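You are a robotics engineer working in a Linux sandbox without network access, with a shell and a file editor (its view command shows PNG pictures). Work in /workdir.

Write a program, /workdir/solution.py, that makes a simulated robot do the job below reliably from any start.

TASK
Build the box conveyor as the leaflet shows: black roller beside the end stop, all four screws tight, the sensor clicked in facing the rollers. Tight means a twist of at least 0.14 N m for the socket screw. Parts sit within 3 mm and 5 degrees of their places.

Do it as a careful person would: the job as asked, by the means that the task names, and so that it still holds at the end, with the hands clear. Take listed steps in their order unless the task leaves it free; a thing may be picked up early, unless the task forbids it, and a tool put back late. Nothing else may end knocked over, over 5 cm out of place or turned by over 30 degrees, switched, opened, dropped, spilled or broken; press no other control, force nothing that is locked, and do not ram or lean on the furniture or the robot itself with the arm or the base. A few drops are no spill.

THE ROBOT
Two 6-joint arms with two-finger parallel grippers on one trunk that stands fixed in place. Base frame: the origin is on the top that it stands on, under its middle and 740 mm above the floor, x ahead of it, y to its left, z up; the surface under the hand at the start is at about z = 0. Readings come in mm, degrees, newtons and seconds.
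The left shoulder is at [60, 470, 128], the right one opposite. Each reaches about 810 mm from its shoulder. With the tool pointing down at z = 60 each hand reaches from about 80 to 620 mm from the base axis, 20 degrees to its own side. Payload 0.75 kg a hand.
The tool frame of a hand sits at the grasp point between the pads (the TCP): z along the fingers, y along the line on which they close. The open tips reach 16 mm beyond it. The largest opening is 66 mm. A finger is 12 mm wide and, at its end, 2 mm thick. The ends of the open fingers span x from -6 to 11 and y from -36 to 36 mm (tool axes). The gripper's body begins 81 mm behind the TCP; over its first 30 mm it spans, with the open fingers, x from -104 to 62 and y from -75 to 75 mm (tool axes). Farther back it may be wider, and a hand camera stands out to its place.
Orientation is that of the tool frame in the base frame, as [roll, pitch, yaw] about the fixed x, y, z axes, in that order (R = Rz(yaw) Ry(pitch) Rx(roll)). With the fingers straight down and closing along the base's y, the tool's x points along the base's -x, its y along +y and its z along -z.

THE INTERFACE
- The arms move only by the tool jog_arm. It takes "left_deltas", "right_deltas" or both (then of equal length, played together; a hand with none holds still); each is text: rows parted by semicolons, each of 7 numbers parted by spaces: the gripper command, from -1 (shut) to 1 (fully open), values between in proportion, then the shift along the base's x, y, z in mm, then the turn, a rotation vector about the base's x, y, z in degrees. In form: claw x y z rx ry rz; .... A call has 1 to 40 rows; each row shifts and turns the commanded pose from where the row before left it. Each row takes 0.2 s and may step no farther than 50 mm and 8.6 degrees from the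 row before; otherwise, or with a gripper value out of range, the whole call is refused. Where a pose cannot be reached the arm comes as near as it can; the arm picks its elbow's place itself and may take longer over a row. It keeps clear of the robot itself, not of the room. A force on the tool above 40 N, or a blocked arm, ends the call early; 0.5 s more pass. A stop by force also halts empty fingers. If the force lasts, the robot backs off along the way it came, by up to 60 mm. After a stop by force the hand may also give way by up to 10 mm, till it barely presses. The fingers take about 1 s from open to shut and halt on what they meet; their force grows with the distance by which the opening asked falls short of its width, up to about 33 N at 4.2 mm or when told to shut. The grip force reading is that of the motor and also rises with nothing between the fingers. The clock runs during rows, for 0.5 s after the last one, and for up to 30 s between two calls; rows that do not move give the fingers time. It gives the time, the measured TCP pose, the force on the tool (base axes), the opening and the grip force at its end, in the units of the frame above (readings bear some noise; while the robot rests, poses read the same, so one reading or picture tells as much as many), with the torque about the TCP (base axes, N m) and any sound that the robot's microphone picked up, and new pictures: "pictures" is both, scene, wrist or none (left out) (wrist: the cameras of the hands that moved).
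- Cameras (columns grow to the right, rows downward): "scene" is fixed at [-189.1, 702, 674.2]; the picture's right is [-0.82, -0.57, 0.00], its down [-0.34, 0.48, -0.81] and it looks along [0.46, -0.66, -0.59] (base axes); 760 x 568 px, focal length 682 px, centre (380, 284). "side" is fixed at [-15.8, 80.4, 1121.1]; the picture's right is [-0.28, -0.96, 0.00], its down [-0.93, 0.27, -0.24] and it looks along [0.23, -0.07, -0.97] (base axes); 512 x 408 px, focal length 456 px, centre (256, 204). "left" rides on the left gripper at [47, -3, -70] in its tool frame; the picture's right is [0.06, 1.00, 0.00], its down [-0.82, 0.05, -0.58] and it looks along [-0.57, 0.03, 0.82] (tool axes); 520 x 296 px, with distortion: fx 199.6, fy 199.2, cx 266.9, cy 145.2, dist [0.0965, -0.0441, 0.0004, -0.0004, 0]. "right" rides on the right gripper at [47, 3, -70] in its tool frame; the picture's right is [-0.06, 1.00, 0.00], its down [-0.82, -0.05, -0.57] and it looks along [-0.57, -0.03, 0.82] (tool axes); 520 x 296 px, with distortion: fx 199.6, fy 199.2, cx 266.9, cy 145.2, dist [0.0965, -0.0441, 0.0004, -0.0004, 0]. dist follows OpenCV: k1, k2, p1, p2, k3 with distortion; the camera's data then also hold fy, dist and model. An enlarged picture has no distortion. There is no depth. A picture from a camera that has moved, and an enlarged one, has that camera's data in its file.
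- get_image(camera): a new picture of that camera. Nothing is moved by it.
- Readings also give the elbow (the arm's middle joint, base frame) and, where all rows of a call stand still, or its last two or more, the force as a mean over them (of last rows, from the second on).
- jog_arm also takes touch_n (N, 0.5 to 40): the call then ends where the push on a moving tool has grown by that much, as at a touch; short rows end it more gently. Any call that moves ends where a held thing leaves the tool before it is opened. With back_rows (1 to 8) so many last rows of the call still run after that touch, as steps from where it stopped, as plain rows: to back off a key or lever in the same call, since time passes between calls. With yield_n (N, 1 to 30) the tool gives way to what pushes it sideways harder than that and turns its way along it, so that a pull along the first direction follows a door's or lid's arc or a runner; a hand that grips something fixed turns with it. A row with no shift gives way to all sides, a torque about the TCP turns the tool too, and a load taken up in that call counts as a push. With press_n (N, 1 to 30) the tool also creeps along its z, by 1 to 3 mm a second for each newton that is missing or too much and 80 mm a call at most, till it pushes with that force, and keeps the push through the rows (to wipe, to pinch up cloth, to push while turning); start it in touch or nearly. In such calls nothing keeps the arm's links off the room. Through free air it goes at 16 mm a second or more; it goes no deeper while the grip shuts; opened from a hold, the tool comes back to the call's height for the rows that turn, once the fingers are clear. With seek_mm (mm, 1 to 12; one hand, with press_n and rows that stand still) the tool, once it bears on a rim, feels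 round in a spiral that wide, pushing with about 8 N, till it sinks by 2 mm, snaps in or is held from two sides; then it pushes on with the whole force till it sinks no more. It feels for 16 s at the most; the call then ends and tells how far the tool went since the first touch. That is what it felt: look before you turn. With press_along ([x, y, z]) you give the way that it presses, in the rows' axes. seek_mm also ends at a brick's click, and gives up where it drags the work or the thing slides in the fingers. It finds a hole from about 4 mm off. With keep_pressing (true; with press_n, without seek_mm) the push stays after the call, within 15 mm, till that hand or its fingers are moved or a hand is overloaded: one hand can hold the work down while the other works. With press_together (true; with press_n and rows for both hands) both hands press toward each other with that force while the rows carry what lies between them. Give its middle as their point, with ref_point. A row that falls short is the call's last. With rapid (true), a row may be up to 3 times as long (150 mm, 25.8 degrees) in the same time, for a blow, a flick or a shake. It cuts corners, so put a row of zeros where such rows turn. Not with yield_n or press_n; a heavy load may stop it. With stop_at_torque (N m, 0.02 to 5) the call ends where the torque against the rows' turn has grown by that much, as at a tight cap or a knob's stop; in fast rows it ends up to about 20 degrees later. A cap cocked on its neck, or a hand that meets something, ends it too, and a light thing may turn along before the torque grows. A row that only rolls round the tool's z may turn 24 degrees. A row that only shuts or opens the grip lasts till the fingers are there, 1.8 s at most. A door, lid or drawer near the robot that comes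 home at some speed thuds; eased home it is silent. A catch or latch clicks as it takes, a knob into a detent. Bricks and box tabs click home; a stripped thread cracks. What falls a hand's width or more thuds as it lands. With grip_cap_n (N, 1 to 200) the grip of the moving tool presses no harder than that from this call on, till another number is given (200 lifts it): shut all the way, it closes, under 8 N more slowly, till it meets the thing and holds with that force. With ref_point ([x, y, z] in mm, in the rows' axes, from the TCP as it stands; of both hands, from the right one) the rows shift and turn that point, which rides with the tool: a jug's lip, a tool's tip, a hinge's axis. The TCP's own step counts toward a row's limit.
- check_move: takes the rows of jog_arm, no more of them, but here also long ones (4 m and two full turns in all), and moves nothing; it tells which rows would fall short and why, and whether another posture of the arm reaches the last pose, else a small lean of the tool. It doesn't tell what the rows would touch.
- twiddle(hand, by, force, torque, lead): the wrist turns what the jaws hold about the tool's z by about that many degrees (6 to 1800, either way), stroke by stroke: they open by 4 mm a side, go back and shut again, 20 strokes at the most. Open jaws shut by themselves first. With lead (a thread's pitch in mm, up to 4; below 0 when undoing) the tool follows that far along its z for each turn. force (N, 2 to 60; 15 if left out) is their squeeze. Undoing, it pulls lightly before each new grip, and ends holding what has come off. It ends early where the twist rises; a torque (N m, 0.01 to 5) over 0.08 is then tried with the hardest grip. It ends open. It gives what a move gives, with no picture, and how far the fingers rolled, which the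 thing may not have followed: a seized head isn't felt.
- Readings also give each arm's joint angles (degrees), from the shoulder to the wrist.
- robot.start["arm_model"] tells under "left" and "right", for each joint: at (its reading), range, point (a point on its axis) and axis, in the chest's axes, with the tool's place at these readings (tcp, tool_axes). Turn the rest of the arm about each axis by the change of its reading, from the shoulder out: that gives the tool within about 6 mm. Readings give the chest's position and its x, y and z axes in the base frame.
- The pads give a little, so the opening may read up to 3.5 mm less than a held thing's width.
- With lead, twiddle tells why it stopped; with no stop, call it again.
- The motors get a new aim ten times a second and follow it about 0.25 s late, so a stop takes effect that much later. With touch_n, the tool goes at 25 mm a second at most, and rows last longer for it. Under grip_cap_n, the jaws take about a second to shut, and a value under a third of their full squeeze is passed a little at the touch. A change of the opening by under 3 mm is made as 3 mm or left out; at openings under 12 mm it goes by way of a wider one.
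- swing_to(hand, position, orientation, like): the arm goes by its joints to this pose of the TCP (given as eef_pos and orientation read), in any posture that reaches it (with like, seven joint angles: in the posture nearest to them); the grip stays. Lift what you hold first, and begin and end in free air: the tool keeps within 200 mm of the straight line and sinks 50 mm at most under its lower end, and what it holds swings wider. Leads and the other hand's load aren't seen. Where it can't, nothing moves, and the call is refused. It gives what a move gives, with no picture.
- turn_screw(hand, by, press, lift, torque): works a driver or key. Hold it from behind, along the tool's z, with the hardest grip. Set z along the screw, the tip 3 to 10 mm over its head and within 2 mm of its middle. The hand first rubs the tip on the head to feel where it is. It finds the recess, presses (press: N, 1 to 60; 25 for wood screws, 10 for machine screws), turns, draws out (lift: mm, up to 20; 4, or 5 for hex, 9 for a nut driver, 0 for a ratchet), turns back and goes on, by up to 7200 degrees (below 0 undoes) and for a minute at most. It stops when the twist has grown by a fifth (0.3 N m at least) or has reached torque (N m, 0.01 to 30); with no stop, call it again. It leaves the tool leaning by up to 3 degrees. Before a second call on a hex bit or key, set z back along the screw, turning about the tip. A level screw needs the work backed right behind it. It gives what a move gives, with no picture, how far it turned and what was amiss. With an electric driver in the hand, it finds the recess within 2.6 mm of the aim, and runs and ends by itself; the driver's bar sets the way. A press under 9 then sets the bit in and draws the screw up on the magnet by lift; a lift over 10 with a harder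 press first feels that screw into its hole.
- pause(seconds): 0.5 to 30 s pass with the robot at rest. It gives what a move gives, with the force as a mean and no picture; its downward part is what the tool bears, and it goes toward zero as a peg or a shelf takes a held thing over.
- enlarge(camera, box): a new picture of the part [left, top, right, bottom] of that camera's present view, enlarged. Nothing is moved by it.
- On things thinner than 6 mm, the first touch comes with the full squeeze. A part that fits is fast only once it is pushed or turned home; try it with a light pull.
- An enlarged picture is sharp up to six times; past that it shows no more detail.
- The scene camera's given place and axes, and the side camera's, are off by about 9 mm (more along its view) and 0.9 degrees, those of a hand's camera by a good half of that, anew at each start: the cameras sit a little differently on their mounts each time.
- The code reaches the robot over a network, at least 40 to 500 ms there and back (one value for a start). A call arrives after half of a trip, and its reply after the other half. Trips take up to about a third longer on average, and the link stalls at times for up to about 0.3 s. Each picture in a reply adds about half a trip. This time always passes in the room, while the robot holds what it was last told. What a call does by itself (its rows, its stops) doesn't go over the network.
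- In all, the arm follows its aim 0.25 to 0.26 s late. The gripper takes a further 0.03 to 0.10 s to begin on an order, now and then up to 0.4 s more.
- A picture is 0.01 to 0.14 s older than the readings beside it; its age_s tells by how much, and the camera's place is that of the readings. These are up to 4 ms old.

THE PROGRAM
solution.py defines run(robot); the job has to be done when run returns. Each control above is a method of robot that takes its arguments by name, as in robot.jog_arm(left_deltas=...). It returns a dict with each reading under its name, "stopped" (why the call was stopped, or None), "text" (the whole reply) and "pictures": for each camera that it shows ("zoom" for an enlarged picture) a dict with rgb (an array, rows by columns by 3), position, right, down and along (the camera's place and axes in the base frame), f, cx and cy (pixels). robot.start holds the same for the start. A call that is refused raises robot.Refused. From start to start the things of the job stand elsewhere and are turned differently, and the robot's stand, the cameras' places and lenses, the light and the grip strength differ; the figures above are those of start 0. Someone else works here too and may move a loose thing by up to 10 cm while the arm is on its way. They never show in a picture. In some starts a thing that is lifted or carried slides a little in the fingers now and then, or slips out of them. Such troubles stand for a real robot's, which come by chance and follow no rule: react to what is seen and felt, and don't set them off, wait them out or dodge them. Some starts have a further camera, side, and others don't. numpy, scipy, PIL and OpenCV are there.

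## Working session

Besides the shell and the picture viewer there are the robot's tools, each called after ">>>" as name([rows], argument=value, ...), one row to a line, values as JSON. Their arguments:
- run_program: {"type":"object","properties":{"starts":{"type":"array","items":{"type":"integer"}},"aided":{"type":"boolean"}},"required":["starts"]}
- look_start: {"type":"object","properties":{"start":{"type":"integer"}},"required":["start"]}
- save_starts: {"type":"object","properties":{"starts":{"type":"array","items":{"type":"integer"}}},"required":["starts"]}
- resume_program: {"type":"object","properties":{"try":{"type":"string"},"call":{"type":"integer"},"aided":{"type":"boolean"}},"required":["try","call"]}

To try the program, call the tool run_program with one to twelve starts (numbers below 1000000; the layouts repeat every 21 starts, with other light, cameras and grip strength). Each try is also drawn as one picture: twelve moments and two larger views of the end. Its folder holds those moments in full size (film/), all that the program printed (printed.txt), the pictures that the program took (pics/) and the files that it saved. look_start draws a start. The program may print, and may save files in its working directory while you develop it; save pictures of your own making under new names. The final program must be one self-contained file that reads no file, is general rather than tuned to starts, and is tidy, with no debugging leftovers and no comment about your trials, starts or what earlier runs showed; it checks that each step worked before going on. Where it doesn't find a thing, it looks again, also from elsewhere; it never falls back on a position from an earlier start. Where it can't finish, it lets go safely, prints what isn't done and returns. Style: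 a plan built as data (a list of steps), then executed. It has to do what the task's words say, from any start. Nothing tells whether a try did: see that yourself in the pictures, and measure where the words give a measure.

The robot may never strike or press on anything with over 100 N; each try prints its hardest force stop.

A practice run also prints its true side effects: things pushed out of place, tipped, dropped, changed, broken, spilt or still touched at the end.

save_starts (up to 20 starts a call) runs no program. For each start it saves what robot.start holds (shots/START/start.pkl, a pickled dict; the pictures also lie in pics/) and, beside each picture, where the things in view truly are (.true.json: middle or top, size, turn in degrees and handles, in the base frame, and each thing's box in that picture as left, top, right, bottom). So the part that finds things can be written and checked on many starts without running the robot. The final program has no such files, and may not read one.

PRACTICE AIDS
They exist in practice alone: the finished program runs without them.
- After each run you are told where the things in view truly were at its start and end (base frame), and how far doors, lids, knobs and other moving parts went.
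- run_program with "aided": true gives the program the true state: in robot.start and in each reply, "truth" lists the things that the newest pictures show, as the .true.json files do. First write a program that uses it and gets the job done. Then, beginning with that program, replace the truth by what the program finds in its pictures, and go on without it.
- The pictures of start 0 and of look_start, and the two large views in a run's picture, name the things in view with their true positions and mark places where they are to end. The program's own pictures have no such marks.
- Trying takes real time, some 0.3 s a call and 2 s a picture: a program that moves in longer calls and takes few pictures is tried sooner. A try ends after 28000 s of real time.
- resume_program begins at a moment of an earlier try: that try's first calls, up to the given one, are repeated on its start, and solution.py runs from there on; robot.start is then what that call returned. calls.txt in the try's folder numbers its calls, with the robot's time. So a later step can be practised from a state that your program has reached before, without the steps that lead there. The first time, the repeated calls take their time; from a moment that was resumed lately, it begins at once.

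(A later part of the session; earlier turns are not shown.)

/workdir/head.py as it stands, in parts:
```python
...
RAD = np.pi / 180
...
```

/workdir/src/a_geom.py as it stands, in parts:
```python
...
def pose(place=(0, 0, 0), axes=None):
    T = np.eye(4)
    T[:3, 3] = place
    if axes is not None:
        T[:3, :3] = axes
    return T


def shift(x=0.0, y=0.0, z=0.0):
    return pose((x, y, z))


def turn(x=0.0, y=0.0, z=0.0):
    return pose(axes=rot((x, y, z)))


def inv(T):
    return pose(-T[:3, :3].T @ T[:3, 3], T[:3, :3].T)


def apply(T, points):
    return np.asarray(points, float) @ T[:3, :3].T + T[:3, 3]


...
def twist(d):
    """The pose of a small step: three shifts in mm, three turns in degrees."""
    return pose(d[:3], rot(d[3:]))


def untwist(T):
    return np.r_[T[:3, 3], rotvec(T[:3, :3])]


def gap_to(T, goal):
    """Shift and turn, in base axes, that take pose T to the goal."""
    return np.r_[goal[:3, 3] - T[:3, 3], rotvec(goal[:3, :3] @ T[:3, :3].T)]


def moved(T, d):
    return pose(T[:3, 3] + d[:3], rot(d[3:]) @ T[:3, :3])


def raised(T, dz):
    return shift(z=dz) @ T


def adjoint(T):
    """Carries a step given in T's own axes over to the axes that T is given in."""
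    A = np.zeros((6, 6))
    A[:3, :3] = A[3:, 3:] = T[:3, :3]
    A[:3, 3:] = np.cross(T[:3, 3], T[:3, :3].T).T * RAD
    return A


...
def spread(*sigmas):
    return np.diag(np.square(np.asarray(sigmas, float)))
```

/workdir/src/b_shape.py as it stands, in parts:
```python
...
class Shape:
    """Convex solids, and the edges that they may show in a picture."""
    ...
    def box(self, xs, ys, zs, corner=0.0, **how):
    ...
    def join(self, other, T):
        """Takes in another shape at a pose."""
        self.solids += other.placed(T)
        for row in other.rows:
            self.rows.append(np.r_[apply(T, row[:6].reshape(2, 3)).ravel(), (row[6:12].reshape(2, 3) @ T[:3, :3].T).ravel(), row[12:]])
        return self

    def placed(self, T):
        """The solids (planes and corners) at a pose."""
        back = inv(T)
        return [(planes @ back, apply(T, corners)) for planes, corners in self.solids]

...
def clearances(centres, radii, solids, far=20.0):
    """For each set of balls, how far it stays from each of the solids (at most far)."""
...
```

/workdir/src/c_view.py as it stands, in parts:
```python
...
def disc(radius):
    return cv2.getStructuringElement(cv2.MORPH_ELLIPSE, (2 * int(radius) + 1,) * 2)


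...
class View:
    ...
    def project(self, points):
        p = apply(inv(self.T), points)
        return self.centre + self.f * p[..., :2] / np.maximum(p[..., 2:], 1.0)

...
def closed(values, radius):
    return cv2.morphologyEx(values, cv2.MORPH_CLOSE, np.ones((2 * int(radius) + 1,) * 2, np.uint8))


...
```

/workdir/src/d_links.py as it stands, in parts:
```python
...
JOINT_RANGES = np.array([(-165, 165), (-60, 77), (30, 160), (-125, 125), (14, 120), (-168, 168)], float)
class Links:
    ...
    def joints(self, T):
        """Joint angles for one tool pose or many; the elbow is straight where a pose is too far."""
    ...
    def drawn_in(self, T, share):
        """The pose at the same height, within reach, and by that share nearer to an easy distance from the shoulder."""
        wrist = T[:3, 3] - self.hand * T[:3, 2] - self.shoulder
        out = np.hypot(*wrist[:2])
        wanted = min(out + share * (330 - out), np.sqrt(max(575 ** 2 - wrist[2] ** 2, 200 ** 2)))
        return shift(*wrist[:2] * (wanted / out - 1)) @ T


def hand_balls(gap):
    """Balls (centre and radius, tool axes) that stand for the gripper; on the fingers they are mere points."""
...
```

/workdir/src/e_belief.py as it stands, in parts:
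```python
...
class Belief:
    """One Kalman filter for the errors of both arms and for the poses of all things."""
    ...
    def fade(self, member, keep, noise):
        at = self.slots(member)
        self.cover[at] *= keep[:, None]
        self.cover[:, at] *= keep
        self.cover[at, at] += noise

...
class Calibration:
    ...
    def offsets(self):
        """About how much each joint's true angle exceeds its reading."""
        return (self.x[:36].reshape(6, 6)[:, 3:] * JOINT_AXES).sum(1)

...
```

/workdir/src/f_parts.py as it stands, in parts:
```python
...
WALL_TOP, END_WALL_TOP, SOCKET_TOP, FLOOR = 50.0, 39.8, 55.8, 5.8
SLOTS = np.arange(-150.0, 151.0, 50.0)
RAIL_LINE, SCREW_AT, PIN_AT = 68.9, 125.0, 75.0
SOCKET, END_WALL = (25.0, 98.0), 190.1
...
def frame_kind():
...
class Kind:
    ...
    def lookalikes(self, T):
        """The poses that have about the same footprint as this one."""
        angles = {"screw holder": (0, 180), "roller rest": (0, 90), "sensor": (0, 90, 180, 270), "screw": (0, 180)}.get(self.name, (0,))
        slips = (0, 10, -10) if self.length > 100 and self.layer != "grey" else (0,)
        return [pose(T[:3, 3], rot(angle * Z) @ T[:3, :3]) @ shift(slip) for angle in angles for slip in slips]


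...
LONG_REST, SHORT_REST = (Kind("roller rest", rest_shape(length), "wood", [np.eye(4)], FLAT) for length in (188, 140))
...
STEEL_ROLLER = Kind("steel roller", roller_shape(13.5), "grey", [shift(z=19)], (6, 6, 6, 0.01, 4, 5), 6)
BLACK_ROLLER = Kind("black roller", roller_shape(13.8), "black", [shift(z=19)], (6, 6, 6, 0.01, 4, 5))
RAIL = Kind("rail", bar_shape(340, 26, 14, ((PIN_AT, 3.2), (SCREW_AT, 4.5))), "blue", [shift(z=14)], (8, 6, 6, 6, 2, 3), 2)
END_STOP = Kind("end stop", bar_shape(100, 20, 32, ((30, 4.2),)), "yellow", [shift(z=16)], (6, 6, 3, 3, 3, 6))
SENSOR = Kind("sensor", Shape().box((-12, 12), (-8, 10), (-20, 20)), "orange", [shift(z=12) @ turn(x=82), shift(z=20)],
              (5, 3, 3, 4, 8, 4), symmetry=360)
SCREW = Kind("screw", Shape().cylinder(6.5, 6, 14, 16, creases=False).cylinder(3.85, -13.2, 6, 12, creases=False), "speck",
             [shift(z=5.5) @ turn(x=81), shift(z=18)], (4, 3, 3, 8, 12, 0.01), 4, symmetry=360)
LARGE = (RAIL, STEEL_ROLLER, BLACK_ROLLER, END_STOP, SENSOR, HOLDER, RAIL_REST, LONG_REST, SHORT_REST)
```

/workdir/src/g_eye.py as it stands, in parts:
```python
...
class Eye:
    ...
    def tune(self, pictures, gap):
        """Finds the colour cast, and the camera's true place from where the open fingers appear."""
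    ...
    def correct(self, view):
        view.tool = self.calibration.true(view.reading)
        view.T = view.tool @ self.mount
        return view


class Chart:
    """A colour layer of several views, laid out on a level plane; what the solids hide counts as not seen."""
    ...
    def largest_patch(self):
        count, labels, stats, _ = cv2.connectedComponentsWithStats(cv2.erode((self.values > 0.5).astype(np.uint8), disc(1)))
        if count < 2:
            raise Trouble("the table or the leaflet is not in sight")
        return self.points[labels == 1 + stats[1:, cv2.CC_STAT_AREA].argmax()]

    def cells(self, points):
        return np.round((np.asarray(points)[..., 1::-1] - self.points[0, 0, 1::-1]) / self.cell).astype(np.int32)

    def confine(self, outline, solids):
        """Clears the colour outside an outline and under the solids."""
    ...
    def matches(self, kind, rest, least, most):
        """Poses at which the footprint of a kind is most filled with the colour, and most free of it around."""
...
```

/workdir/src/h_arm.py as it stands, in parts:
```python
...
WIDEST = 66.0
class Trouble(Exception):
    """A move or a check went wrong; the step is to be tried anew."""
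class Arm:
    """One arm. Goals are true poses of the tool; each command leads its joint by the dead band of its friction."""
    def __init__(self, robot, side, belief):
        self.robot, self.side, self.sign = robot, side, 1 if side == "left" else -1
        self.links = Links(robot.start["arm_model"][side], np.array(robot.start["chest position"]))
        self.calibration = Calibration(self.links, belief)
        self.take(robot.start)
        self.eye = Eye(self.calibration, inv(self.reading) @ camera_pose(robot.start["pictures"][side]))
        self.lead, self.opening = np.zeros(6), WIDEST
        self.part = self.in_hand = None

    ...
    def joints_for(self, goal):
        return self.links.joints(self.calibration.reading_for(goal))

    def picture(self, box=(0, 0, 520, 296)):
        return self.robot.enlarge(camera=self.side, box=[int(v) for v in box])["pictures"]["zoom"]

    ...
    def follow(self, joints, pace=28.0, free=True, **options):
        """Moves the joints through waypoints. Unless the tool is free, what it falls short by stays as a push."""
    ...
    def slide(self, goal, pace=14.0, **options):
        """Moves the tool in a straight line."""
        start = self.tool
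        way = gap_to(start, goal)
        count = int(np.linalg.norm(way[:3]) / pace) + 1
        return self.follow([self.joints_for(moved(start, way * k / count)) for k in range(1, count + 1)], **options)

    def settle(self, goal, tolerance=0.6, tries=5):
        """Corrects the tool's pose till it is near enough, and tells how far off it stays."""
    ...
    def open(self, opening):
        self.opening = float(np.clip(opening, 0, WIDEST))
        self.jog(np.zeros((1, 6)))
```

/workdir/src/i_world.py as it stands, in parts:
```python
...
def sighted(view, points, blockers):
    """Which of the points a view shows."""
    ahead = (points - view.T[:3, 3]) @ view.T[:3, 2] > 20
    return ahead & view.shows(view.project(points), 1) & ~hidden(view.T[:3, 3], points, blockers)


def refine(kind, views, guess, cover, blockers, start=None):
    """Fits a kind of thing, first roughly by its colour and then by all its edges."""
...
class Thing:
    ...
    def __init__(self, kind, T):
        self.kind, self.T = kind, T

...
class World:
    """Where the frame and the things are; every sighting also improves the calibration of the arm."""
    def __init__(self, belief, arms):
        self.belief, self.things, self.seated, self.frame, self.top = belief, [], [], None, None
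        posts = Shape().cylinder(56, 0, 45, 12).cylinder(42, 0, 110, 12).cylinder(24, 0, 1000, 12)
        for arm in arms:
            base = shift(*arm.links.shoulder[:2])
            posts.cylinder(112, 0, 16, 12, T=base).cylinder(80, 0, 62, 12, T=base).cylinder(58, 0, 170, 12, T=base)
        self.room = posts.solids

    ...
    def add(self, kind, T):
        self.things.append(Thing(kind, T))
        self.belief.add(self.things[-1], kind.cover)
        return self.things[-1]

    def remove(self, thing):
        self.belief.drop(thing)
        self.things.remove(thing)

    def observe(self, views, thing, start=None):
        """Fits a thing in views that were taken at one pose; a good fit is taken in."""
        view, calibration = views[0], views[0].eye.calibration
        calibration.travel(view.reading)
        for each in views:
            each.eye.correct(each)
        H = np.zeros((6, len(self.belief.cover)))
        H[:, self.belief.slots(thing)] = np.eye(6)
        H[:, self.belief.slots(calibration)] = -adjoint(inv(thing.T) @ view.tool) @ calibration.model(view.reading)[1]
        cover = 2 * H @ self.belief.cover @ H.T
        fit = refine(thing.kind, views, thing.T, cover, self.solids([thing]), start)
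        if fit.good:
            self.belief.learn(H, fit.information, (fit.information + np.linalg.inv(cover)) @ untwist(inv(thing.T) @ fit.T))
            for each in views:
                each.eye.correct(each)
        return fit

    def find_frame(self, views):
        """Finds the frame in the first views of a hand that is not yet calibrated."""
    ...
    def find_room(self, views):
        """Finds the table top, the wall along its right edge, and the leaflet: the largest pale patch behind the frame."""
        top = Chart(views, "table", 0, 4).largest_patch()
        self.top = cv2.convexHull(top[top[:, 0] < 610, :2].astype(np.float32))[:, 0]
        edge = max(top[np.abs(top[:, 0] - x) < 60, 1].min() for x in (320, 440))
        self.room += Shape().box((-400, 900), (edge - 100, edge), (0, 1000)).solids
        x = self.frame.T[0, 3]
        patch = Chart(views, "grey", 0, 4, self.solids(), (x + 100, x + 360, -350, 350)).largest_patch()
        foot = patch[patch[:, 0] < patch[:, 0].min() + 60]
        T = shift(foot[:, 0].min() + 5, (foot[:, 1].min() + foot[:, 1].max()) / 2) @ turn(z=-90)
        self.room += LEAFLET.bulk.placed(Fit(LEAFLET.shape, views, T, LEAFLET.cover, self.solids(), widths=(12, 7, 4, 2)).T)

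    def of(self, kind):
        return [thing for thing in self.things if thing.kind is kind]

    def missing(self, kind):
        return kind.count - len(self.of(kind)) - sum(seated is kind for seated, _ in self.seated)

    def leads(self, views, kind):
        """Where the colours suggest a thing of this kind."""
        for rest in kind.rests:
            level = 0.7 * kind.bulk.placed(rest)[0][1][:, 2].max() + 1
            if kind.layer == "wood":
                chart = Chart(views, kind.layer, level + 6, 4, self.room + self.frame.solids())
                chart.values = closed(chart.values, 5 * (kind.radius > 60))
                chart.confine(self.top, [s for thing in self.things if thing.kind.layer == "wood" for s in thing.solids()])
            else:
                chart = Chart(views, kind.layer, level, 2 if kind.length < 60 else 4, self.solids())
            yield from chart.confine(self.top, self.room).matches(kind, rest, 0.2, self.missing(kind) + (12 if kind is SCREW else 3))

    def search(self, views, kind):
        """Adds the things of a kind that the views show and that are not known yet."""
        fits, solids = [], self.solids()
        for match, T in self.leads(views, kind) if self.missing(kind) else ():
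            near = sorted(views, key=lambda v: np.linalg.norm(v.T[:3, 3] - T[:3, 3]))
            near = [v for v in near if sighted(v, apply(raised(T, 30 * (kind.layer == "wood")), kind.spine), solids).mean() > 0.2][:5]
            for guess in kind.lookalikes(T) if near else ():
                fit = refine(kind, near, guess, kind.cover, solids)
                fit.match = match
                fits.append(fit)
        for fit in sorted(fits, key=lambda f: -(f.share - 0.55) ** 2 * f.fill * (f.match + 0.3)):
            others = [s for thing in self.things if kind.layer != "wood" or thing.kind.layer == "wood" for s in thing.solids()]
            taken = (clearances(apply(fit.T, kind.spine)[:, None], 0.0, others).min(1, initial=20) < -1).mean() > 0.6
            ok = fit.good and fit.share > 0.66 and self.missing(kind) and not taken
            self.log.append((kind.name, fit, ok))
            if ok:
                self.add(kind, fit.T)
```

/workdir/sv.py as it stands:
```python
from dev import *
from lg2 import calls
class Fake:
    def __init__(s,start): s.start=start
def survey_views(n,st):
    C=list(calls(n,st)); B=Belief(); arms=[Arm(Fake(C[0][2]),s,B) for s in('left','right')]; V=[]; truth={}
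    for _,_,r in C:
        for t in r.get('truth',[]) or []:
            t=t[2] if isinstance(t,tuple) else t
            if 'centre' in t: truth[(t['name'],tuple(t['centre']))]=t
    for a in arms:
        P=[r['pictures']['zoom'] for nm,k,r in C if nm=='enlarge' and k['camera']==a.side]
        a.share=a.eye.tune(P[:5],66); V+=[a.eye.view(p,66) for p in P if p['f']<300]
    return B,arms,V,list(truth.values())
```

```bash
cd /workdir && python3 - <<'E'
p='src/i_world.py'; s=open(p).read()
a=s.index('    def leads(self')
s=s[:a]+'''    def leads(self, views, kind):
        """Where the colours suggest a thing of this kind."""
        for rest in kind.rests:
            level = 0.7 * kind.bulk.placed(rest)[0][1][:, 2].max() + 1
            if kind in (LONG_REST, SHORT_REST):
                chart = Chart(views, kind.layer, level + 6, 4, self.room + self.frame.solids())
                chart.values = closed(chart.values, 5)
                chart.confine(self.top, [s for thing in self.things if thing.kind.layer == "wood" for s in thing.solids()])
            else:
                chart = Chart(views, kind.layer, level, 2 if kind.length < 60 else 4, self.solids())
            yield from chart.confine(self.top, self.room).matches(kind, rest, 0.2, self.missing(kind) + (12 if kind is SCREW else 3))

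    def search(self, views, kind, least=0.66):
        """Adds the things of a kind that the views show and that are not known yet."""
        fits, solids = [], self.solids()
        for match, T in self.leads(views, kind) if self.missing(kind) else ():
            near = sorted(views, key=lambda v: np.linalg.norm(v.T[:3, 3] - T[:3, 3]))
            near = [v for v in near if sighted(v, apply(raised(T, 30 * (kind.layer == "wood")), kind.spine), solids).mean() > 0.2][:5]
            for guess in kind.lookalikes(T) if near else ():
                fit = refine(kind, near, guess, kind.cover, solids)
                refuted = sum(np.linalg.norm(place - fit.T[:3, 3]) < 12 for place in self.refuted)
                if fit.good and fit.share > min(least + 0.06 * refuted, 0.8):
                    fits.append(((fit.share - 0.55) ** 2 * fit.fill * (match + 0.3), fit.T))
        for _, T in sorted(fits, key=lambda f: -f[0]):
            others = [s for thing in self.things if kind.layer != "wood" or thing.kind.layer == "wood" for s in thing.solids()]
            taken = (clearances(apply(T, kind.spine)[:, None], 0.0, others).min(1, initial=20) < -1).mean() > 0.6
            if self.missing(kind) and not taken:
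                self.add(kind, T)

    def tie(self, view):
        """Observes every large thing that a view shows well."""
        for thing in self.things:
            points = apply(raised(thing.T, 10), thing.kind.spine)
            if np.linalg.norm(thing.T[:3, 3] - view.T[:3, 3]) < 400 and thing.kind is not SCREW:
                if sighted(view, points, [] if thing is self.frame else self.solids([thing])).mean() > 0.3:
                    self.observe([view], thing)

    def confirm(self, views, thing, blockers=()):
        """Fits a loose thing anew, allowing for a small move and for a mistaken turn; tells whether it is still there."""
        kind, level = thing.kind, adjoint(pose(axes=thing.T[:3, :3].T))
        self.belief.fade(thing, np.ones(6), level @ spread(2, 2, 0.2, 0.2, 0.2, 2) @ level.T)
        fits = [refine(kind, views, T, kind.cover, self.solids([thing]) + list(blockers)) for T in kind.lookalikes(thing.T)]
        best = max(fits, key=lambda f: f.score + 0.03 * f.count * (f is fits[0]))
        if best.good and (best is not fits[0] or np.linalg.norm(best.T[:3, 3] - thing.T[:3, 3]) > 8):
            thing.T = best.T
            self.belief.add(thing, kind.cover)
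        return best.good and self.observe(views, thing, best.T, blockers).good

    def build_in(self, thing, seat):
        """From now on a part counts as a piece of the frame."""
        self.remove(thing)
        self.seated.append((thing.kind, seat))
        self.frame.kind.bulk.join(thing.kind.bulk, seat)
        if thing.kind.length > 60:
            self.frame.kind.shape.join(thing.kind.shape, seat)
'''
s=s.replace("self.belief, self.things, self.seated, self.frame, self.top = belief, [], [], None, None",
"self.belief, self.things, self.seated, self.refuted = belief, [], [], []\n        self.frame = self.top = self.bare = None")
s=s.replace("def observe(self, views, thing, start=None):","def observe(self, views, thing, start=None, blockers=()):")
s=s.replace("cover, self.solids([thing]), start)","cover, self.solids([thing]) + list(blockers), start)")
s=s.replace('''        top = Chart(views, "table", 0, 4).largest_patch()
''','''        self.bare = Chart(views, "table", 0, 4)
        top = self.bare.largest_patch()
''')
open(p,'w').write(s)

p='src/h_arm.py'; s=open(p).read()
s=s.replace("self.part = self.in_hand = None","self.part = self.hold = None")
s+='''
    def load(self):
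        """The pose of the part in the hand."""
        return self.tool @ inv(self.hold.T)
'''
open(p,'w').write(s)
E
cat > src/j_plan.py <<'E'
# ---------------------------------------------------------------- grasps and routes

BACK_OFF = 45.0
TABLE = Shape().box((-500, 1000), (-1000, 1000), (-50, -1.5)).solids


def down(yaw, pitch=0.0):
    """The tool pointing down; a positive pitch lifts the side of its camera."""
    return turn(z=yaw) @ turn(y=180 + pitch)


class Hold:
    """A way to hold a part: the tool's pose in the part's axes, the width gripped, and the opening on the way there."""

    def __init__(self, T, width, opening, cost):
        self.T, self.width, self.opening, self.cost = T, width, opening, cost


def allow(kind, T, depth, width, cost=0.0):
    """Adds holds that bring a point of the pads, so far from the fingers' ends, to the origin of T."""
    for spare, tight in ((15, 0.0), (8, 2.0)):
        kind.holds.append(Hold(T @ shift(-2.0, 0, depth - 16), width, width + spare, cost + tight))


def list_holds():
    pitches = (-36, -24, -12, 0, 12, 24, 36)
    for kind in (STEEL_ROLLER, BLACK_ROLLER):
        kind.turns = [turn(x=roll) @ turn(z=yaw) for roll in range(0, 360, 10) for yaw in (0, 180)]
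        for x, pitch in product((0, -14, 14, -28, 28), pitches):
            allow(kind, shift(x) @ down(0, pitch), 7, 2 * kind.radius, (x / 12) ** 2 + (pitch < 20) * 1.5)
    RAIL.turns = END_STOP.turns = [np.eye(4), turn(z=180)]
    for x, z, pitch in product((0, -8, 8), (-2, 0, 2), pitches):
        allow(RAIL, shift(x, 0, z + 5.5 * abs(np.sin(pitch * RAD))) @ down(0, pitch), 0, 26, (x / 5) ** 2 + z + 2)
    for x, z, pitch in product((0, -12, 12), (6, 10), pitches):
        allow(END_STOP, shift(x, 0, z) @ down(0, pitch), 6, 20, (x / 8) ** 2 + z / 4)
    for z, yaw, pitch in product((4, 12), (90, -90), (-50, -41, -30, -20, -10, 0, 10, 20, 30, 41, 50)):
        allow(SENSOR, shift(0, 1, z) @ down(yaw, pitch), 6, 24)
    SCREW.turns = [turn(z=yaw) for yaw in range(0, 360, 10)]
    for depth, pitch in product((3, 5), (-48, -40, -32, -20, 0, 20, 32, 40, 48)):
        allow(SCREW, shift(z=10) @ down(0, pitch), depth, 13, (5 - depth) / 2 + (pitch > 0) * 2)
    for side, pitch in product((90, -90), (0,)):
        allow(SCREW, turn(x=side) @ down(0, pitch), 3, 27.5, 3)


def strain(arm, tools):
    """How near the joints come to their limits at these poses; infinite beyond them."""
    q = arm.links.joints(tools) - arm.calibration.offsets()
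    margin = np.minimum(q - JOINT_RANGES[:, 0], JOINT_RANGES[:, 1] - q)
    return np.where(margin.min(-1) < 0, np.inf, 3 * (np.clip(1 - margin / 18, 0, 1) ** 2).sum(-1))


def room_for(arm, tools, opening, solids, extra=np.zeros((0, 4)), far=20.0):
    """How far the hand (with extra balls) and the forearm stay from the solids at each of these poses."""
    balls = np.vstack([hand_balls(opening), extra])
    centres = balls[:, :3] @ np.swapaxes(tools[:, :3, :3], 1, 2) + tools[:, None, :3, 3]
    elbows, wrists = arm.links.elbows(arm.links.joints(tools)), tools[:, :3, 3] - arm.links.hand * tools[:, :3, 2]
    forearm = np.stack([elbows + share * (wrists - elbows) for share in (0, 0.3, 0.6, 0.8)], 1)
    radii, fingers = balls[:, 3] + 3 * (balls[:, 3] > 0), balls[:, 3] == 0
    groups = ((centres[:, fingers], 0.0), (centres[:, ~fingers], radii[~fingers]), (forearm, 40.0))
    return np.min([clearances(points, radius, solids, far).min(1) for points, radius in groups], 0)


def rate(arm, kind, holds, T, solids, given=0.0, most=700):
    """For each hold of a part at T: the cost (added to the given one) of its best turn, and that turn."""
    turns = np.array(kind.turns)
    tools = (T @ turns)[None] @ np.array([hold.T for hold in holds])[:, None]
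    tilt, slant = np.degrees(np.arccos(np.clip(-tools[..., 2, 2], -1, 1))), np.degrees(np.arcsin(np.abs(tools[..., 2, 1]).clip(0, 1)))
    cost = np.where((tilt < 53) & (slant < 32), (tilt / 30) ** 2 + (slant / 12) ** 2, np.inf) + np.reshape(given, (-1, 1))
    chosen = np.nonzero(np.isfinite(cost))
    ways = np.array([tools[chosen], tools[chosen] @ shift(z=-BACK_OFF / 2), tools[chosen] @ shift(z=-BACK_OFF),
                     raised(tools[chosen], BACK_OFF / 2), raised(tools[chosen], BACK_OFF)])
    estimate = cost[chosen] + strain(arm, ways[::2]).max(0)
    best = np.argsort(estimate)[:min(most, np.isfinite(estimate).sum())]
    openings, final = np.array([holds[h].opening for h in chosen[0][best]]), np.full(cost.shape, np.inf)
    for opening in set(openings):
        each = best[openings == opening]
        poses = ways[:, each].reshape(-1, 4, 4)
        room = room_for(arm, poses, opening, solids, far=8.0).reshape(5, -1).min(0)
        room = np.minimum(room, 2 * room_for(arm, ways[0, each], opening, TABLE))
        final[chosen[0][each], chosen[1][each]] = np.where(room > 0.8, estimate[each] + 14 / np.clip(room, 0.8, 8) - 1.75, np.inf)
    return final.min(1), turns[final.argmin(1)]


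class Move:
    """A pick: which arm takes which thing how, and where it lays it down if it cannot bring it to its goal."""

    def __init__(self, cost=np.inf, arm=None, thing=None, hold=None, turn=None, spot=None):
        self.cost, self.arm, self.thing, self.hold, self.turn, self.spot = cost, arm, thing, hold, turn, spot

    def tool(self):
        return self.thing.T @ self.turn @ self.hold.T


class Planner:
    def __init__(self, world, arms):
        self.world, self.arms, self.chance = world, arms, np.random.default_rng(1)

    def burden(self, thing):
        """A cost for lifting a thing that others lean on."""
        lifted = np.array([apply(raised(thing.T, dz), thing.kind.spine) for dz in (12, 24)])
        return 25.0 * (clearances(lifted, 0.4 * thing.kind.radius, self.world.solids([thing])).min() < 0)

    def first_move(self, things, goal, aside=False):
        """The best way to bring one of these things to the goal, or to a spot from which it can get there."""
        kind, best, sources = things[0].kind, Move(), []
        base = np.array([hold.cost for hold in kind.holds])
        finals = {arm: rate(arm, kind, kind.holds, goal, self.world.solids(things), base)[0] for arm in self.arms}
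        for thing, arm in product(things, self.arms):
            costs, turns = rate(arm, kind, kind.holds, thing.T, self.world.solids([thing]), base + self.burden(thing) + thing.misses * 3)
            sources.append((costs, arm, thing, turns))
            total = costs + finals[arm] - base
            if total.min() < best.cost and not aside:
                best = Move(total.min(), arm, thing, kind.holds[total.argmin()], turns[total.argmin()])
        costs, arm, thing, turns = min(sources, key=lambda source: source[0].min())
        if best.cost > costs.min() + 18 and np.isfinite(costs.min()):
            cost, h, spot = self.relay(arm, kind, kind.holds, costs, finals, self.world.solids([thing]))
            if cost + 12 < best.cost:
                best = Move(cost, arm, thing, kind.holds[h], turns[h], spot)
        if best.arm is None:
            raise Trouble(f"no hand can get hold of the {kind.name}")
        return best

    def free_spots(self, kind, solids):
        rests, bare = kind.rests[:1] if kind is SCREW else kind.rests, self.world.bare
        green = cv2.erode((closed(bare.values.astype(np.float32), 2) > 0.6).astype(np.uint8), disc((kind.radius + 8) / bare.cell))
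        spots = np.array([shift(x, y) @ turn(z=yaw) @ rests[k % len(rests)] for k, (x, y, yaw) in
                          enumerate(self.chance.uniform((90, -430, 0), (480, 430, 360), (4000, 3)))])
        spines = kind.spine @ np.swapaxes(spots[:, :3, :3], 1, 2) + spots[:, None, :3, 3]
        column, row = np.moveaxis(np.clip(bare.cells(spines), 0, np.array(green.shape[::-1]) - 1), -1, 0)
        room = clearances(spines, kind.radius, solids, 40.0).min(1)
        keep = (room > 14) & green[row, column].all(1)
        return zip(spots[keep], room[keep])

    def relay(self, arm, kind, holds, costs, finals, solids):
        """The best free spot at which this arm can lay a part down so that an arm can take it on to its goal."""
        best, tried = (np.inf, 0, None), 0
        for spot, room in self.free_spots(kind, solids):
            first = rate(arm, kind, holds, spot, solids, costs, 10)[0] + (40 - room) / 8
            if first.min() < best[0]:
                second = min(rate(other, kind, kind.holds, spot, solids, finals[other], 10)[0].min() for other in self.arms)
                best, tried = min(best, (first.min() + min(second, 80), first.argmin(), spot), key=lambda b: b[0]), tried + 1
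            if tried > (400 if best[0] > 80 else 150):
                break
        return best

    def route(self, arm, goal):
        """Joint angles of the lowest path to the goal that keeps the arm and its load clear."""
        start, solids, options = arm.tool, self.world.solids() + TABLE, []
        load = np.c_[apply(inv(arm.hold.T), arm.part.spine), np.full(len(arm.part.spine), arm.part.radius)] if arm.part else np.zeros((0, 4))
        for height, share in product((0, 120, 165, 215, 270), (0, 0.5, 1)):
            ups = [arm.links.drawn_in(raised(T, max(height - T[2, 3], 0)), 0) if height > T[2, 3] else T for T in (start, goal)]
            poses = [start, ups[0]] + [arm.links.drawn_in(T, share) for T in ups if share] + [ups[1], goal]
            q = arm.links.joints(np.array(poses))
            tools = arm.links.tools(np.vstack([np.linspace(a, b, 2 + int(np.abs(b - a).max() / 2.5)) for a, b in zip(q, q[1:])]))
            room = room_for(arm, tools, arm.gap, solids, load, 30.0)
            need = np.minimum(*(room[k] + 0.3 * np.linalg.norm(tools[:, :3, 3] - tools[k, :3, 3], axis=1) for k in (0, -1))).clip(None, 22)
            beyond = np.maximum(JOINT_RANGES[:, 0] - q[1:-1], q[1:-1] - JOINT_RANGES[:, 1]).max()
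            options.append(((room - need).min() - max(beyond - 5, 0), poses))
            if options[-1][0] > -1:
                break
        return [arm.joints_for(T) for T in max(options, key=lambda option: option[0])[1][1:]]
E
cat > src/k_job.py <<'E'
# ---------------------------------------------------------------- the job

# Places for looking, given for the left hand: x, y, z, yaw and pitch.
SURVEY = [(330, 130, 235, 0, 0), (370, 130, 215, 70, -10), (350, 130, 215, -80, 10), (200, 130, 215, -80, 0), (220, 130, 215, 0, 20),
          (200, 150, 215, 80, 0), (300, 400, 215, 80, 0), (300, 400, 215, 0, 20), (300, 400, 215, -80, 0), (390, 400, 215, 0, 0)]
PARKING = (300, 410, 225, 0, 0)
FINGER_BOX = (150, 70, 400, 200)
IN_HAND_COVER = spread(3, 0.6, 3, 1.0, 8, 1.5)


def station(arm, x, y, z, yaw, pitch):
    return shift(x, arm.sign * y, z) @ down(arm.sign * yaw, pitch)


def misfit(kind, T, seat):
    """How far the worse end of a part is from where it belongs, sideways and in height."""
    ends, homes = apply(T, kind.spine[[0, -1]]), apply(seat, kind.spine[[0, -1]])
    miss = min((ends - homes, ends[::-1] - homes), key=np.linalg.norm)
    return np.linalg.norm(miss[:, :2], axis=1).max(), np.abs(miss[:, 2]).max()


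class Job:
    def __init__(self, robot):
        self.robot, belief = robot, Belief()
        self.arms = [Arm(robot, side, belief) for side in ("left", "right")]
        self.world = World(belief, self.arms)
        self.planner = Planner(self.world, self.arms)
        self.last_seen = np.array([300.0, 0.0, 0.0])

    # ---- moving and looking

    def travel(self, arm, goal):
        for other in self.arms:
            if other is not arm:
                self.park(other)
        arm.follow(self.planner.route(arm, goal))

    def park(self, arm):
        goal = station(arm, *PARKING)
        if np.linalg.norm(gap_to(arm.tool, goal)[:3]) > 40:
            arm.follow(self.planner.route(arm, goal))

    def pictures(self, arm, *focus):
        """A wide view, and a close one of each set of points."""
        views = [arm.eye.view(arm.picture(), arm.gap)]
        for points in focus:
            pixels = np.clip(views[0].project(points), 0, views[0].size)
            half = np.maximum(np.ptp(pixels, axis=0) / 2 + 14, (52, 36))
            middle = np.clip((pixels.min(0) + pixels.max(0)) / 2 + (5, -2), half, views[0].size - half)
            if half[0] < 170 and half[1] < 140:
                views.append(arm.eye.view(arm.picture(np.r_[middle - half, middle + half]), arm.gap))
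        return views

    def survey(self):
        """Calibrates both hands on the frame and finds all things."""
        world, views = self.world, []
        for arm in self.arms:
            arm.open(WIDEST)
            pictures = []
            for place in SURVEY:
                self.travel(arm, station(arm, *place))
                pictures += [arm.picture()] if pictures else [arm.picture(FINGER_BOX), arm.picture()]
            arm.eye.tune(pictures[:5], arm.gap)
            own = [arm.eye.view(picture, arm.gap) for picture in pictures[1:]]
            if not any(world.find_frame([own[k] for k in order]) for order in ((2, 0, 4), (4, 3, 0), (3, 2, 1))):
                raise Trouble("the frame is not in sight")
            for k in (4, 3, 0, 1, 5, 7, 8, 9, 6):
                world.observe([own[k]], world.frame)
            views += own
        world.find_room([view.eye.correct(view) for view in views])
        for kind in LARGE:
            world.search(views, kind)
        for view in views:
            world.tie(view)
        for kind in LARGE + (SCREW,):
            world.search([view.eye.correct(view) for view in views], kind)
        for kind in PARTS:
            if world.missing(kind):
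                self.hunt(kind)

    def hunt(self, kind):
        """Looks for missing parts from other places, first from near where something was last seen."""
        world, views = self.world, []
        for arm in sorted(self.arms, key=lambda a: -a.sign * self.last_seen[1]):
            arm.open(WIDEST)
            goals = [moved(station(arm, *place), self.planner.chance.uniform(-1, 1, 6) * (20, 20, 0, 0, 0, 8)) for place in SURVEY]
            for goal in sorted(goals, key=lambda T: np.linalg.norm(T[:2, 3] - self.last_seen[:2])):
                self.travel(arm, goal)
                views += self.pictures(arm)
                world.tie(views[-1])
                if len(views) > 1:
                    world.search(views, kind, 0.77 if len(views) < 6 else 0.72)
                if not world.missing(kind):
                    return
        world.search(views, kind, 0.64)

    def lose(self, thing):
        self.last_seen = thing.T[:3, 3]
        self.world.refuted.append(self.last_seen)
        self.world.remove(thing)
        raise Trouble(f"the {thing.kind.name} is not where it was")

    def sight(self, arm, thing):
        """Measures a loose thing from close by."""
        corners = np.vstack([corners for _, corners in thing.solids()])
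        views = self.pictures(arm, corners)
        if sighted(views[0], apply(raised(self.world.frame.T, WALL_TOP), self.world.frame.kind.spine), []).mean() > 0.3:
            self.world.observe(views[:1], self.world.frame)
        if not self.world.confirm(views, thing):
            self.lose(thing)

    def check_grip(self, arm):
        """Notices when the part has left the fingers."""
        if arm.part and not -5.5 < arm.gap - arm.hold.width < 4:
            name, self.last_seen, arm.part = arm.part.name, arm.tool[:3, 3], None
            raise Trouble(f"the {name} is not in the fingers")

    def measure(self, arm, *focus):
        """Measures how the part sits in the fingers, and where the frame is."""
        self.check_grip(arm)
        kind, to_part = arm.part, adjoint(arm.hold.T @ shift(z=12))
        views = self.pictures(arm, *focus)
        cover, solids = to_part @ IN_HAND_COVER @ to_part.T, self.world.solids()
        fit = refine(kind, views, arm.load(), cover, [])
        if fit.share < 0.72:
            slips = [arm.load() @ twist(to_part @ (x, 0, z, 0, pitch, 0)) for x, z, pitch in product((0, -8, 8), (0, 5), (0, -15, 15))]
            fit = max([fit] + [refine(kind, views, T, cover, []) for T in slips], key=lambda f: f.score)
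        if fit.good:
            arm.hold = Hold(inv(fit.T) @ arm.tool, arm.hold.width, arm.hold.opening, 0.0)
        framed = self.world.observe(views, self.world.frame, blockers=kind.shape.placed(arm.load()))
        return fit.good and framed.good

    # ---- picking and laying down

    def pick(self, move):
        arm, thing = move.arm, move.thing
        planned = move.tool()
        arm.open(move.hold.opening)
        self.travel(arm, planned @ shift(z=-BACK_OFF))
        for distance in (BACK_OFF / 2, 8):
            self.sight(arm, thing)
            change = gap_to(planned, move.tool())
            if np.linalg.norm(change[:3]) > 7 or np.linalg.norm(change[3:]) > 9:
                return
            arm.slide(move.tool() @ shift(z=-distance))
        arm.settle(move.tool() @ shift(z=-8), 1.2, 2)
        arm.slide(move.tool())
        arm.settle(move.tool(), 1.2, 1)
        thing.misses += 1
        arm.open(0)
        if not -5.5 < arm.gap - move.hold.width < 4:
            arm.open(move.hold.opening)
            arm.slide(arm.tool @ shift(z=-BACK_OFF))
            raise Trouble(f"the fingers missed the {thing.kind.name}")
        slip = untwist(inv(move.tool()) @ arm.tool) * (1, 0, 1, 0, 1, 0)
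        arm.part, arm.hold = thing.kind, Hold(move.hold.T @ twist(slip), move.hold.width, move.hold.opening, 0.0)
        arm.spot, arm.misses = move.spot, 0
        self.world.remove(thing)
        arm.slide(raised(arm.tool, BACK_OFF), pace=10)
        self.check_grip(arm)

    def let_go(self, arm):
        """Opens the fingers, backs off and measures the part where it has come to lie."""
        thing = self.world.add(arm.part, arm.load())
        arm.part = None
        arm.open(arm.hold.opening)
        arm.slide(arm.tool @ shift(z=-BACK_OFF / 2))
        arm.slide(arm.tool @ shift(z=-BACK_OFF / 2))
        self.sight(arm, thing)
        return thing

    def landing(self, arm, T):
        """How the held part is best turned to come down at T, or None if it cannot."""
        costs, turns = rate(arm, arm.part, [arm.hold], T, self.world.solids())
        return turns[0] if np.isfinite(costs[0]) else None

    def lay_down(self, arm, goal):
        """Lays the part on a free spot of the table from which it can be taken to the goal."""
        kind, solids = arm.part, self.world.solids()
        self.measure(arm, apply(arm.load(), kind.spine))
        if arm.spot is None or self.landing(arm, arm.spot) is None:
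            finals = {each: rate(each, kind, kind.holds, goal, solids)[0] for each in self.arms}
            arm.spot = self.planner.relay(arm, kind, [arm.hold], np.zeros(1), finals, solids)[2]
        if arm.spot is None:
            raise Trouble(f"there is no free spot for the {kind.name}")
        spot = arm.spot @ self.landing(arm, arm.spot)
        spot = raised(spot, -min(corners[:, 2].min() for _, corners in kind.shape.placed(spot)))
        self.travel(arm, raised(spot, BACK_OFF) @ arm.hold.T)
        self.measure(arm, apply(arm.load(), kind.spine))
        arm.slide(raised(spot, 8) @ arm.hold.T)
        arm.slide(raised(spot, -3) @ arm.hold.T, pace=4, free=False)
        self.let_go(arm)

    # ---- fitting parts

    def insert(self, arm, step, turned):
        """Brings the held part into its seat; tells whether it is there when the hand has let go."""
        kind, world = arm.part, self.world

        def aim(height, x=0.0, y=0.0):
            return raised(world.frame.T @ shift(x, y) @ step.seat, height) @ turned @ arm.hold.T

        def height():
            return (arm.load()[:3, 3] - (world.frame.T @ step.seat)[:3, 3])[2]

        def measure():
            return self.measure(arm, *[apply(world.frame.T @ step.seat, ends) for ends in kind.ends])

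        arm.misses += 1
        self.travel(arm, aim(kind.above + 22))
        measure()
        arm.slide(aim(kind.above + 4))
        measure()
        arm.settle(aim(kind.above + 3), 0.8, 2)
        arm.slide(aim(kind.entry + 2), pace=6, free=False)
        arm.slide(aim(kind.entry - 6), pace=4, free=False)
        for radius in (2.0, 3.5):
            if height() > kind.entry - 3:
                circle = [aim(kind.entry - 6, radius * np.cos(a), radius * np.sin(a)) for a in np.radians(np.arange(0, 406, 45))]
                arm.follow([arm.joints_for(T) for T in circle + [aim(kind.entry - 6)]], free=False)
        if height() < kind.entry - 3:
            arm.slide(aim(-3), pace=4, free=False)
            measure()
            if misfit(kind, arm.load(), world.frame.T @ step.seat)[1] < kind.play:
                thing = self.let_go(arm)
                if max(misfit(kind, thing.T, world.frame.T @ step.seat)) < kind.play:
                    world.build_in(thing, step.seat)
                    return True
                return False
        arm.slide(aim(kind.above + 10))
        return False

    def seat(self, step):
        """One move towards seating a part; tells whether it is seated."""
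        kind, world = step.kind, self.world
        goal, arm = world.frame.T @ step.seat, next((arm for arm in self.arms if arm.part), None)
        if arm:
            turned = self.landing(arm, goal) if arm.spot is None and arm.misses < 4 else None
            return self.lay_down(arm, goal) if turned is None else self.insert(arm, step, turned)
        if world.missing(kind):
            self.hunt(kind)
        if not world.of(kind):
            raise Trouble(f"no {kind.name} is in sight")
        self.pick(self.planner.first_move(world.of(kind), goal))
        return False

    def clear_frame(self, step):
        """One move towards taking out what lies in the frame; tells whether it is empty."""
        frame, arm = self.world.frame.T, next((arm for arm in self.arms if arm.part), None)
        goals = {each.kind: frame @ each.seat for each in PLAN if each.kind}
        if arm:
            return self.lay_down(arm, goals[arm.part])
        for thing in self.world.things:
            points = apply(inv(frame) @ thing.T, thing.kind.spine)
            if thing.kind in goals and ((np.abs(points[:, 0] - 10) < 180) & (np.abs(points[:, 1]) < 70)).any():
                return self.pick(self.planner.first_move([thing], goals[thing.kind], aside=True))
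        return True

    def find_things(self, step):
        self.survey()
        return True

    def rest(self, step):
        for arm in self.arms:
            self.park(arm)
        return True

    def recover(self):
        """After trouble: finds out what the hands still hold, and gets them clear."""
        for arm in self.arms:
            if arm.part:
                arm.open(0)
                if not -5.5 < arm.gap - arm.hold.width < 4:
                    self.last_seen, arm.part = arm.tool[:3, 3], None
                    arm.open(arm.hold.opening)
            if arm.tool[2, 3] < 110:
                arm.slide(arm.links.drawn_in(raised(arm.tool, 30), 0))

    def do(self, step):
        for _ in range(16):
            try:
                if step.action(self, step):
                    return True
            except (Trouble, self.robot.Refused) as trouble:
                print(f"{step.name}: {trouble}")
                self.recover()
        return False


class Step:
    def __init__(self, name, action, kind=None, seat=None):
        self.name, self.action, self.kind, self.seat = name, action, kind, seat


HOLES = [shift(x, y) for y in (RAIL_LINE, -RAIL_LINE) for x in (SCREW_AT, -SCREW_AT)]
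PLAN = [
    Step("find the parts", Job.find_things),
    Step("clear the frame", Job.clear_frame),
    *[Step(f"seat steel roller {k + 1}", Job.seat, STEEL_ROLLER, shift(x, 0, 40) @ turn(z=90)) for k, x in enumerate(SLOTS[-2::-1])],
    Step("seat the black roller", Job.seat, BLACK_ROLLER, shift(SLOTS[-1], 0, 40) @ turn(z=90)),
    *[Step(f"seat rail {k + 1}", Job.seat, RAIL, shift(0, y, WALL_TOP + 7)) for k, y in enumerate((RAIL_LINE, -RAIL_LINE))],
    *[Step(f"set screw {k + 1}", Job.seat, SCREW, raised(hole, WALL_TOP + 13.5)) for k, hole in enumerate(HOLES)],
    Step("seat the end stop", Job.seat, END_STOP, shift(END_WALL, 0, END_WALL_TOP + 16) @ turn(z=90)),
    Step("click the sensor in", Job.seat, SENSOR, shift(*SOCKET, 60)),
    Step("take the hands away", Job.rest),
]
E
cat >> src/f_parts.py <<'E'
PARTS = (STEEL_ROLLER, BLACK_ROLLER, RAIL, SCREW, END_STOP, SENSOR)


def fitting(kind, above, entry, play, *ends):
    """How a part goes in: the heights over its seat where it is clear of the frame and where it enters,
    how far it may seem off when it is home, and the regions to look at."""
    kind.above, kind.entry, kind.play = above, entry, play
    kind.ends = [np.array(list(product(*ranges)), float) for ranges in ends]


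for roller in (STEEL_ROLLER, BLACK_ROLLER):
    fitting(roller, 23.5, 13.8, 3.0, ((42, 70), (-16, 16), (8, 30)), ((-42, -70), (-16, 16), (8, 30)))
fitting(RAIL, 8.5, 8.3, 3.0, ((60, 135), (-16, 16), (-7, 20)), ((-60, -135), (-16, 16), (-7, 20)))
fitting(SCREW, 14, 14, 3.5, ((-12, 12), (-12, 12), (0, 40)))
fitting(END_STOP, 17, 17, 3.0, ((20, 55), (-14, 14), (-16, 30)), ((-20, -55), (-14, 14), (-16, 30)))
fitting(SENSOR, 16, 16, 4.0, ((-18, 18), (-16, 16), (-5, 36)))
E
sed -i 's/self.kind, self.T = kind, T$/self.kind, self.T, self.misses = kind, T, 0/' src/i_world.py
sed -i 's/self.part = self.hold = None/self.part = self.hold = self.spot = None\n        self.misses = 0/' src/h_arm.py
cat > t2.py <<'E'
from dev import *
from sv import survey_views
import sys
list_holds()
def world(st):
    B,arms,V,truth=survey_views(11,st); things,room,top,xs=pickle.load(open('w%d.pkl'%st,'rb'))
    for a,x in zip(arms,xs): a.calibration.x=x; a.calibration.x[40:]=0
    for v in V: v.eye.correct(v)
    K={(k.name,k.length):k for k in LARGE+(frame_kind(),SCREW)}
    W=World(B,arms); W.room=room; W.top=top; W.bare=Chart(V,'table',0,4)
    for n,l,T in things: W.add(K[n,l],T)
    W.frame=W.things[0]
    return W,arms
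def desc(m):
    T=m.tool(); return '%s%s %.0f t%.0f%s'%(m.arm.side[0].upper(),'' if m.spot is None else '>(%d,%d)'%tuple(m.spot[:2,3]),m.cost,np.degrees(np.arccos(-T[2,2])),'n' if m.hold.opening-m.hold.width<10 else '')
for st in map(int,sys.argv[1:]):
    W,arms=world(st); P=Planner(W,arms); t0=time.time(); print('--',st,W.frame.T[:2,3],end=' ')
    for step in PLAN:
        if step.action is Job.clear_frame:
            goals={e.kind:W.frame.T@e.seat for e in PLAN if e.kind}
            for thing in W.things:
                pts=apply(inv(W.frame.T)@thing.T,thing.kind.spine)
                if thing.kind in goals and ((np.abs(pts[:,0]-10)<180)&(np.abs(pts[:,1])<70)).any():
                    try: m=P.first_move([thing],goals[thing.kind],True); print('clear',desc(m),end='; '); thing.T=m.spot
                    except Trouble as e: print(e)
        if step.action is not Job.seat: continue
        print(step.kind.name[:3],end=' ')
        for k in range(3):
            try: m=P.first_move(W.of(step.kind),W.frame.T@step.seat)
            except Trouble as e: print('FAIL',end='; '); break
            print(desc(m),end='; ' if m.spot is None else ' ')
            if m.spot is None: W.build_in(m.thing,step.seat); break
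            m.thing.T=m.spot
    print('%.0fs'%(time.time()-t0))
E
(python3 t2.py 0 3 4 5 > o1.txt 2>&1 &  python3 t2.py 9 10 12 13 > o2.txt 2>&1; wait); cat o1.txt o2.txt
```

```text
-- 0 [252.22 -62.28] clear R>(90,-315) 5 t4; ste L 10 t12; ste L 5 t24; ste L 2 t22; ste L 3 t11; ste L 27 t2; ste L 27 t1; bla L>(108,-86) 5 t12 R 3 t0; rai R 5 t12; rai R 8 t24; scr R 2 t6; scr R 7 t35; scr R 10 t30; scr FAIL; end R 2 t2; sen R>(389,-304) 5 t43 R 0 t0; 13s
-- 3 [297.92 -17.98] ste L 6 t12; ste L 3 t24; ste L 2 t21; ste L 27 t1; ste L 27 t2; ste L 28 t4; bla L>(146,22) 5 t1 R 3 t0; rai R 8 t36; rai FAIL; scr R 27 t6; scr R 34 t27; scr FAIL; scr FAIL; end R 2 t12; sen FAIL; 9s
-- 4 [305.19 -13.12] no hand can get hold of the steel roller
ste L 6 t11; ste L 3 t24; ste L 2 t1; ste L 27 t2; ste L 27 t0; ste FAIL; bla L>(146,22) 5 t25 R 3 t0; rai L 5 t24; rai R 7 t27; scr R 14 t31; scr R 34 t31; scr R 27 t3; scr FAIL; end R 2 t2; sen R>(158,-189) 8 t45 R 0 t10; 24s
-- 5 [299.51 -16.03] ste L 6 t10; ste L 3 t23; ste L 2 t23; ste L 2 t2; ste L 2 t1; ste L 29 t3; bla L>(141,54) 7 t23 R 3 t0; rai R 8 t36; rai R 9 t26n; scr R 27 t6; scr R 28 t36; scr R 27 t7; scr R 25 t31n; end R 2 t1; sen R>(444,-331) 4 t38 R 0 t10; 14s
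-- 9 [307.82 -15.  ] no hand can get hold of the rail
ste L 7 t12; ste L 2 t24; ste L 2 t24; ste L 2 t0; ste L 27 t1; ste L 31 t3; bla L>(129,20) 5 t1 R 3 t0; rai L 8 t37; rai FAIL; scr R 2 t3; scr R 7 t26; scr FAIL; scr FAIL; end R 2 t1; sen FAIL; 11s
-- 10 [302.47  34.82] ste L 3 t25; ste L 2 t1; ste L 1 t24; ste L 5 t21; ste L 27 t0; ste L 27 t1; bla L 11 t13n; rai L 6 t24; rai L 13 t38n; scr R 1 t8; scr R 11 t44; scr R 2 t2; scr R 22 t34n; end R 2 t3; sen FAIL; 7s
-- 12 [302.82 -15.26] ste L 6 t11; ste L 3 t23; ste L 1 t24; ste L 2 t0; ste L 2 t2; ste L 27 t1; bla L>(105,-102) 5 t13 R 3 t0; rai L 6 t27; rai L 9 t25n; scr R 11 t39; scr R 34 t29; scr R 27 t5; scr R 37 t31; end R 2 t1; sen FAIL; 10s
-- 13 [297.43  41.06] no hand can get hold of the steel roller
no hand can get hold of the screw
ste L 3 t11; ste L 7 t1; ste L 26 t20; ste L 27 t0; ste L 27 t3; ste FAIL; bla L 35 t25n; rai L 8 t19; rai FAIL; scr R 26 t32n; scr R 40 t46; scr R 32 t27; scr FAIL; end R 5 t12; sen R>(96,-84) 8 t45 L 1 t20; 11s
```

```bash
cd /workdir && sed -i 's/^for st in map(int,sys.argv\[1:\]):/for st in map(int,sys.argv[1:] if __name__=="__main__" else []):/' t2.py && cat > t3.py <<'E'
from t2 import *
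for st in map(int,sys.argv[1:]):
    W,arms=world(st); P=Planner(W,arms); print('--',st)
    for t in W.things:
        if t.kind in PARTS:
            c=[rate(a,t.kind,t.kind.holds,t.T,W.solids([t]))[0].min() for a in arms]; f=[rate(a,t.kind,t.kind.holds,t.T,[])[0].min() for a in arms]
            if min(c)>8 or P.burden(t):
                lifted = np.array([apply(raised(t.T, dz), t.kind.spine) for dz in (12, 24)])
                who=[(o.kind.name,clearances(lifted,0.4*t.kind.radius,o.solids()).min().round(1)) for o in W.things if o is not t and clearances(lifted,0.4*t.kind.radius,o.solids()).min()<0]
                print(t.kind.name,t.T[:3,3].round(),np.round(c),np.round(f),P.burden(t),who)
E
python3 t3.py 0 3 4 9 13
```

```text
-- 0Traceback (most recent call last):
  File "/workdir/t3.py", line 6, in <module>
    c=[rate(a,t.kind,t.kind.holds,t.T,W.solids([t]))[0].min() for a in arms]; f=[rate(a,t.kind,t.kind.holds,t.T,[])[0].min() for a in arms]
                                                                                 ~~~~^^^^^^^^^^^^^^^^^^^^^^^^^^^^^^
  File "/workdir/src/j_plan.py", line 78, in rate
    room = room_for(arm, poses, opening, solids, far=8.0).reshape(5, -1).min(0)
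           ~~~~~~~~^^^^^^^^^^^^^^^^^^^^^^^^^^^^^^^^^^^^^^
  File "/workdir/src/j_plan.py", line 60, in room_for
    return np.min([clearances(points, radius, solids, far).min(1) for points, radius in groups], 0)
                   ~~~~~~~~~~~~~~~~~~~~~~~~~~~~~~~~~~~~~~~~~~~^^^
    return umr_minimum(a, axis, None, out, keepdims, initial, where)
ValueError: zero-size array to reduction operation minimum which has no identity
```

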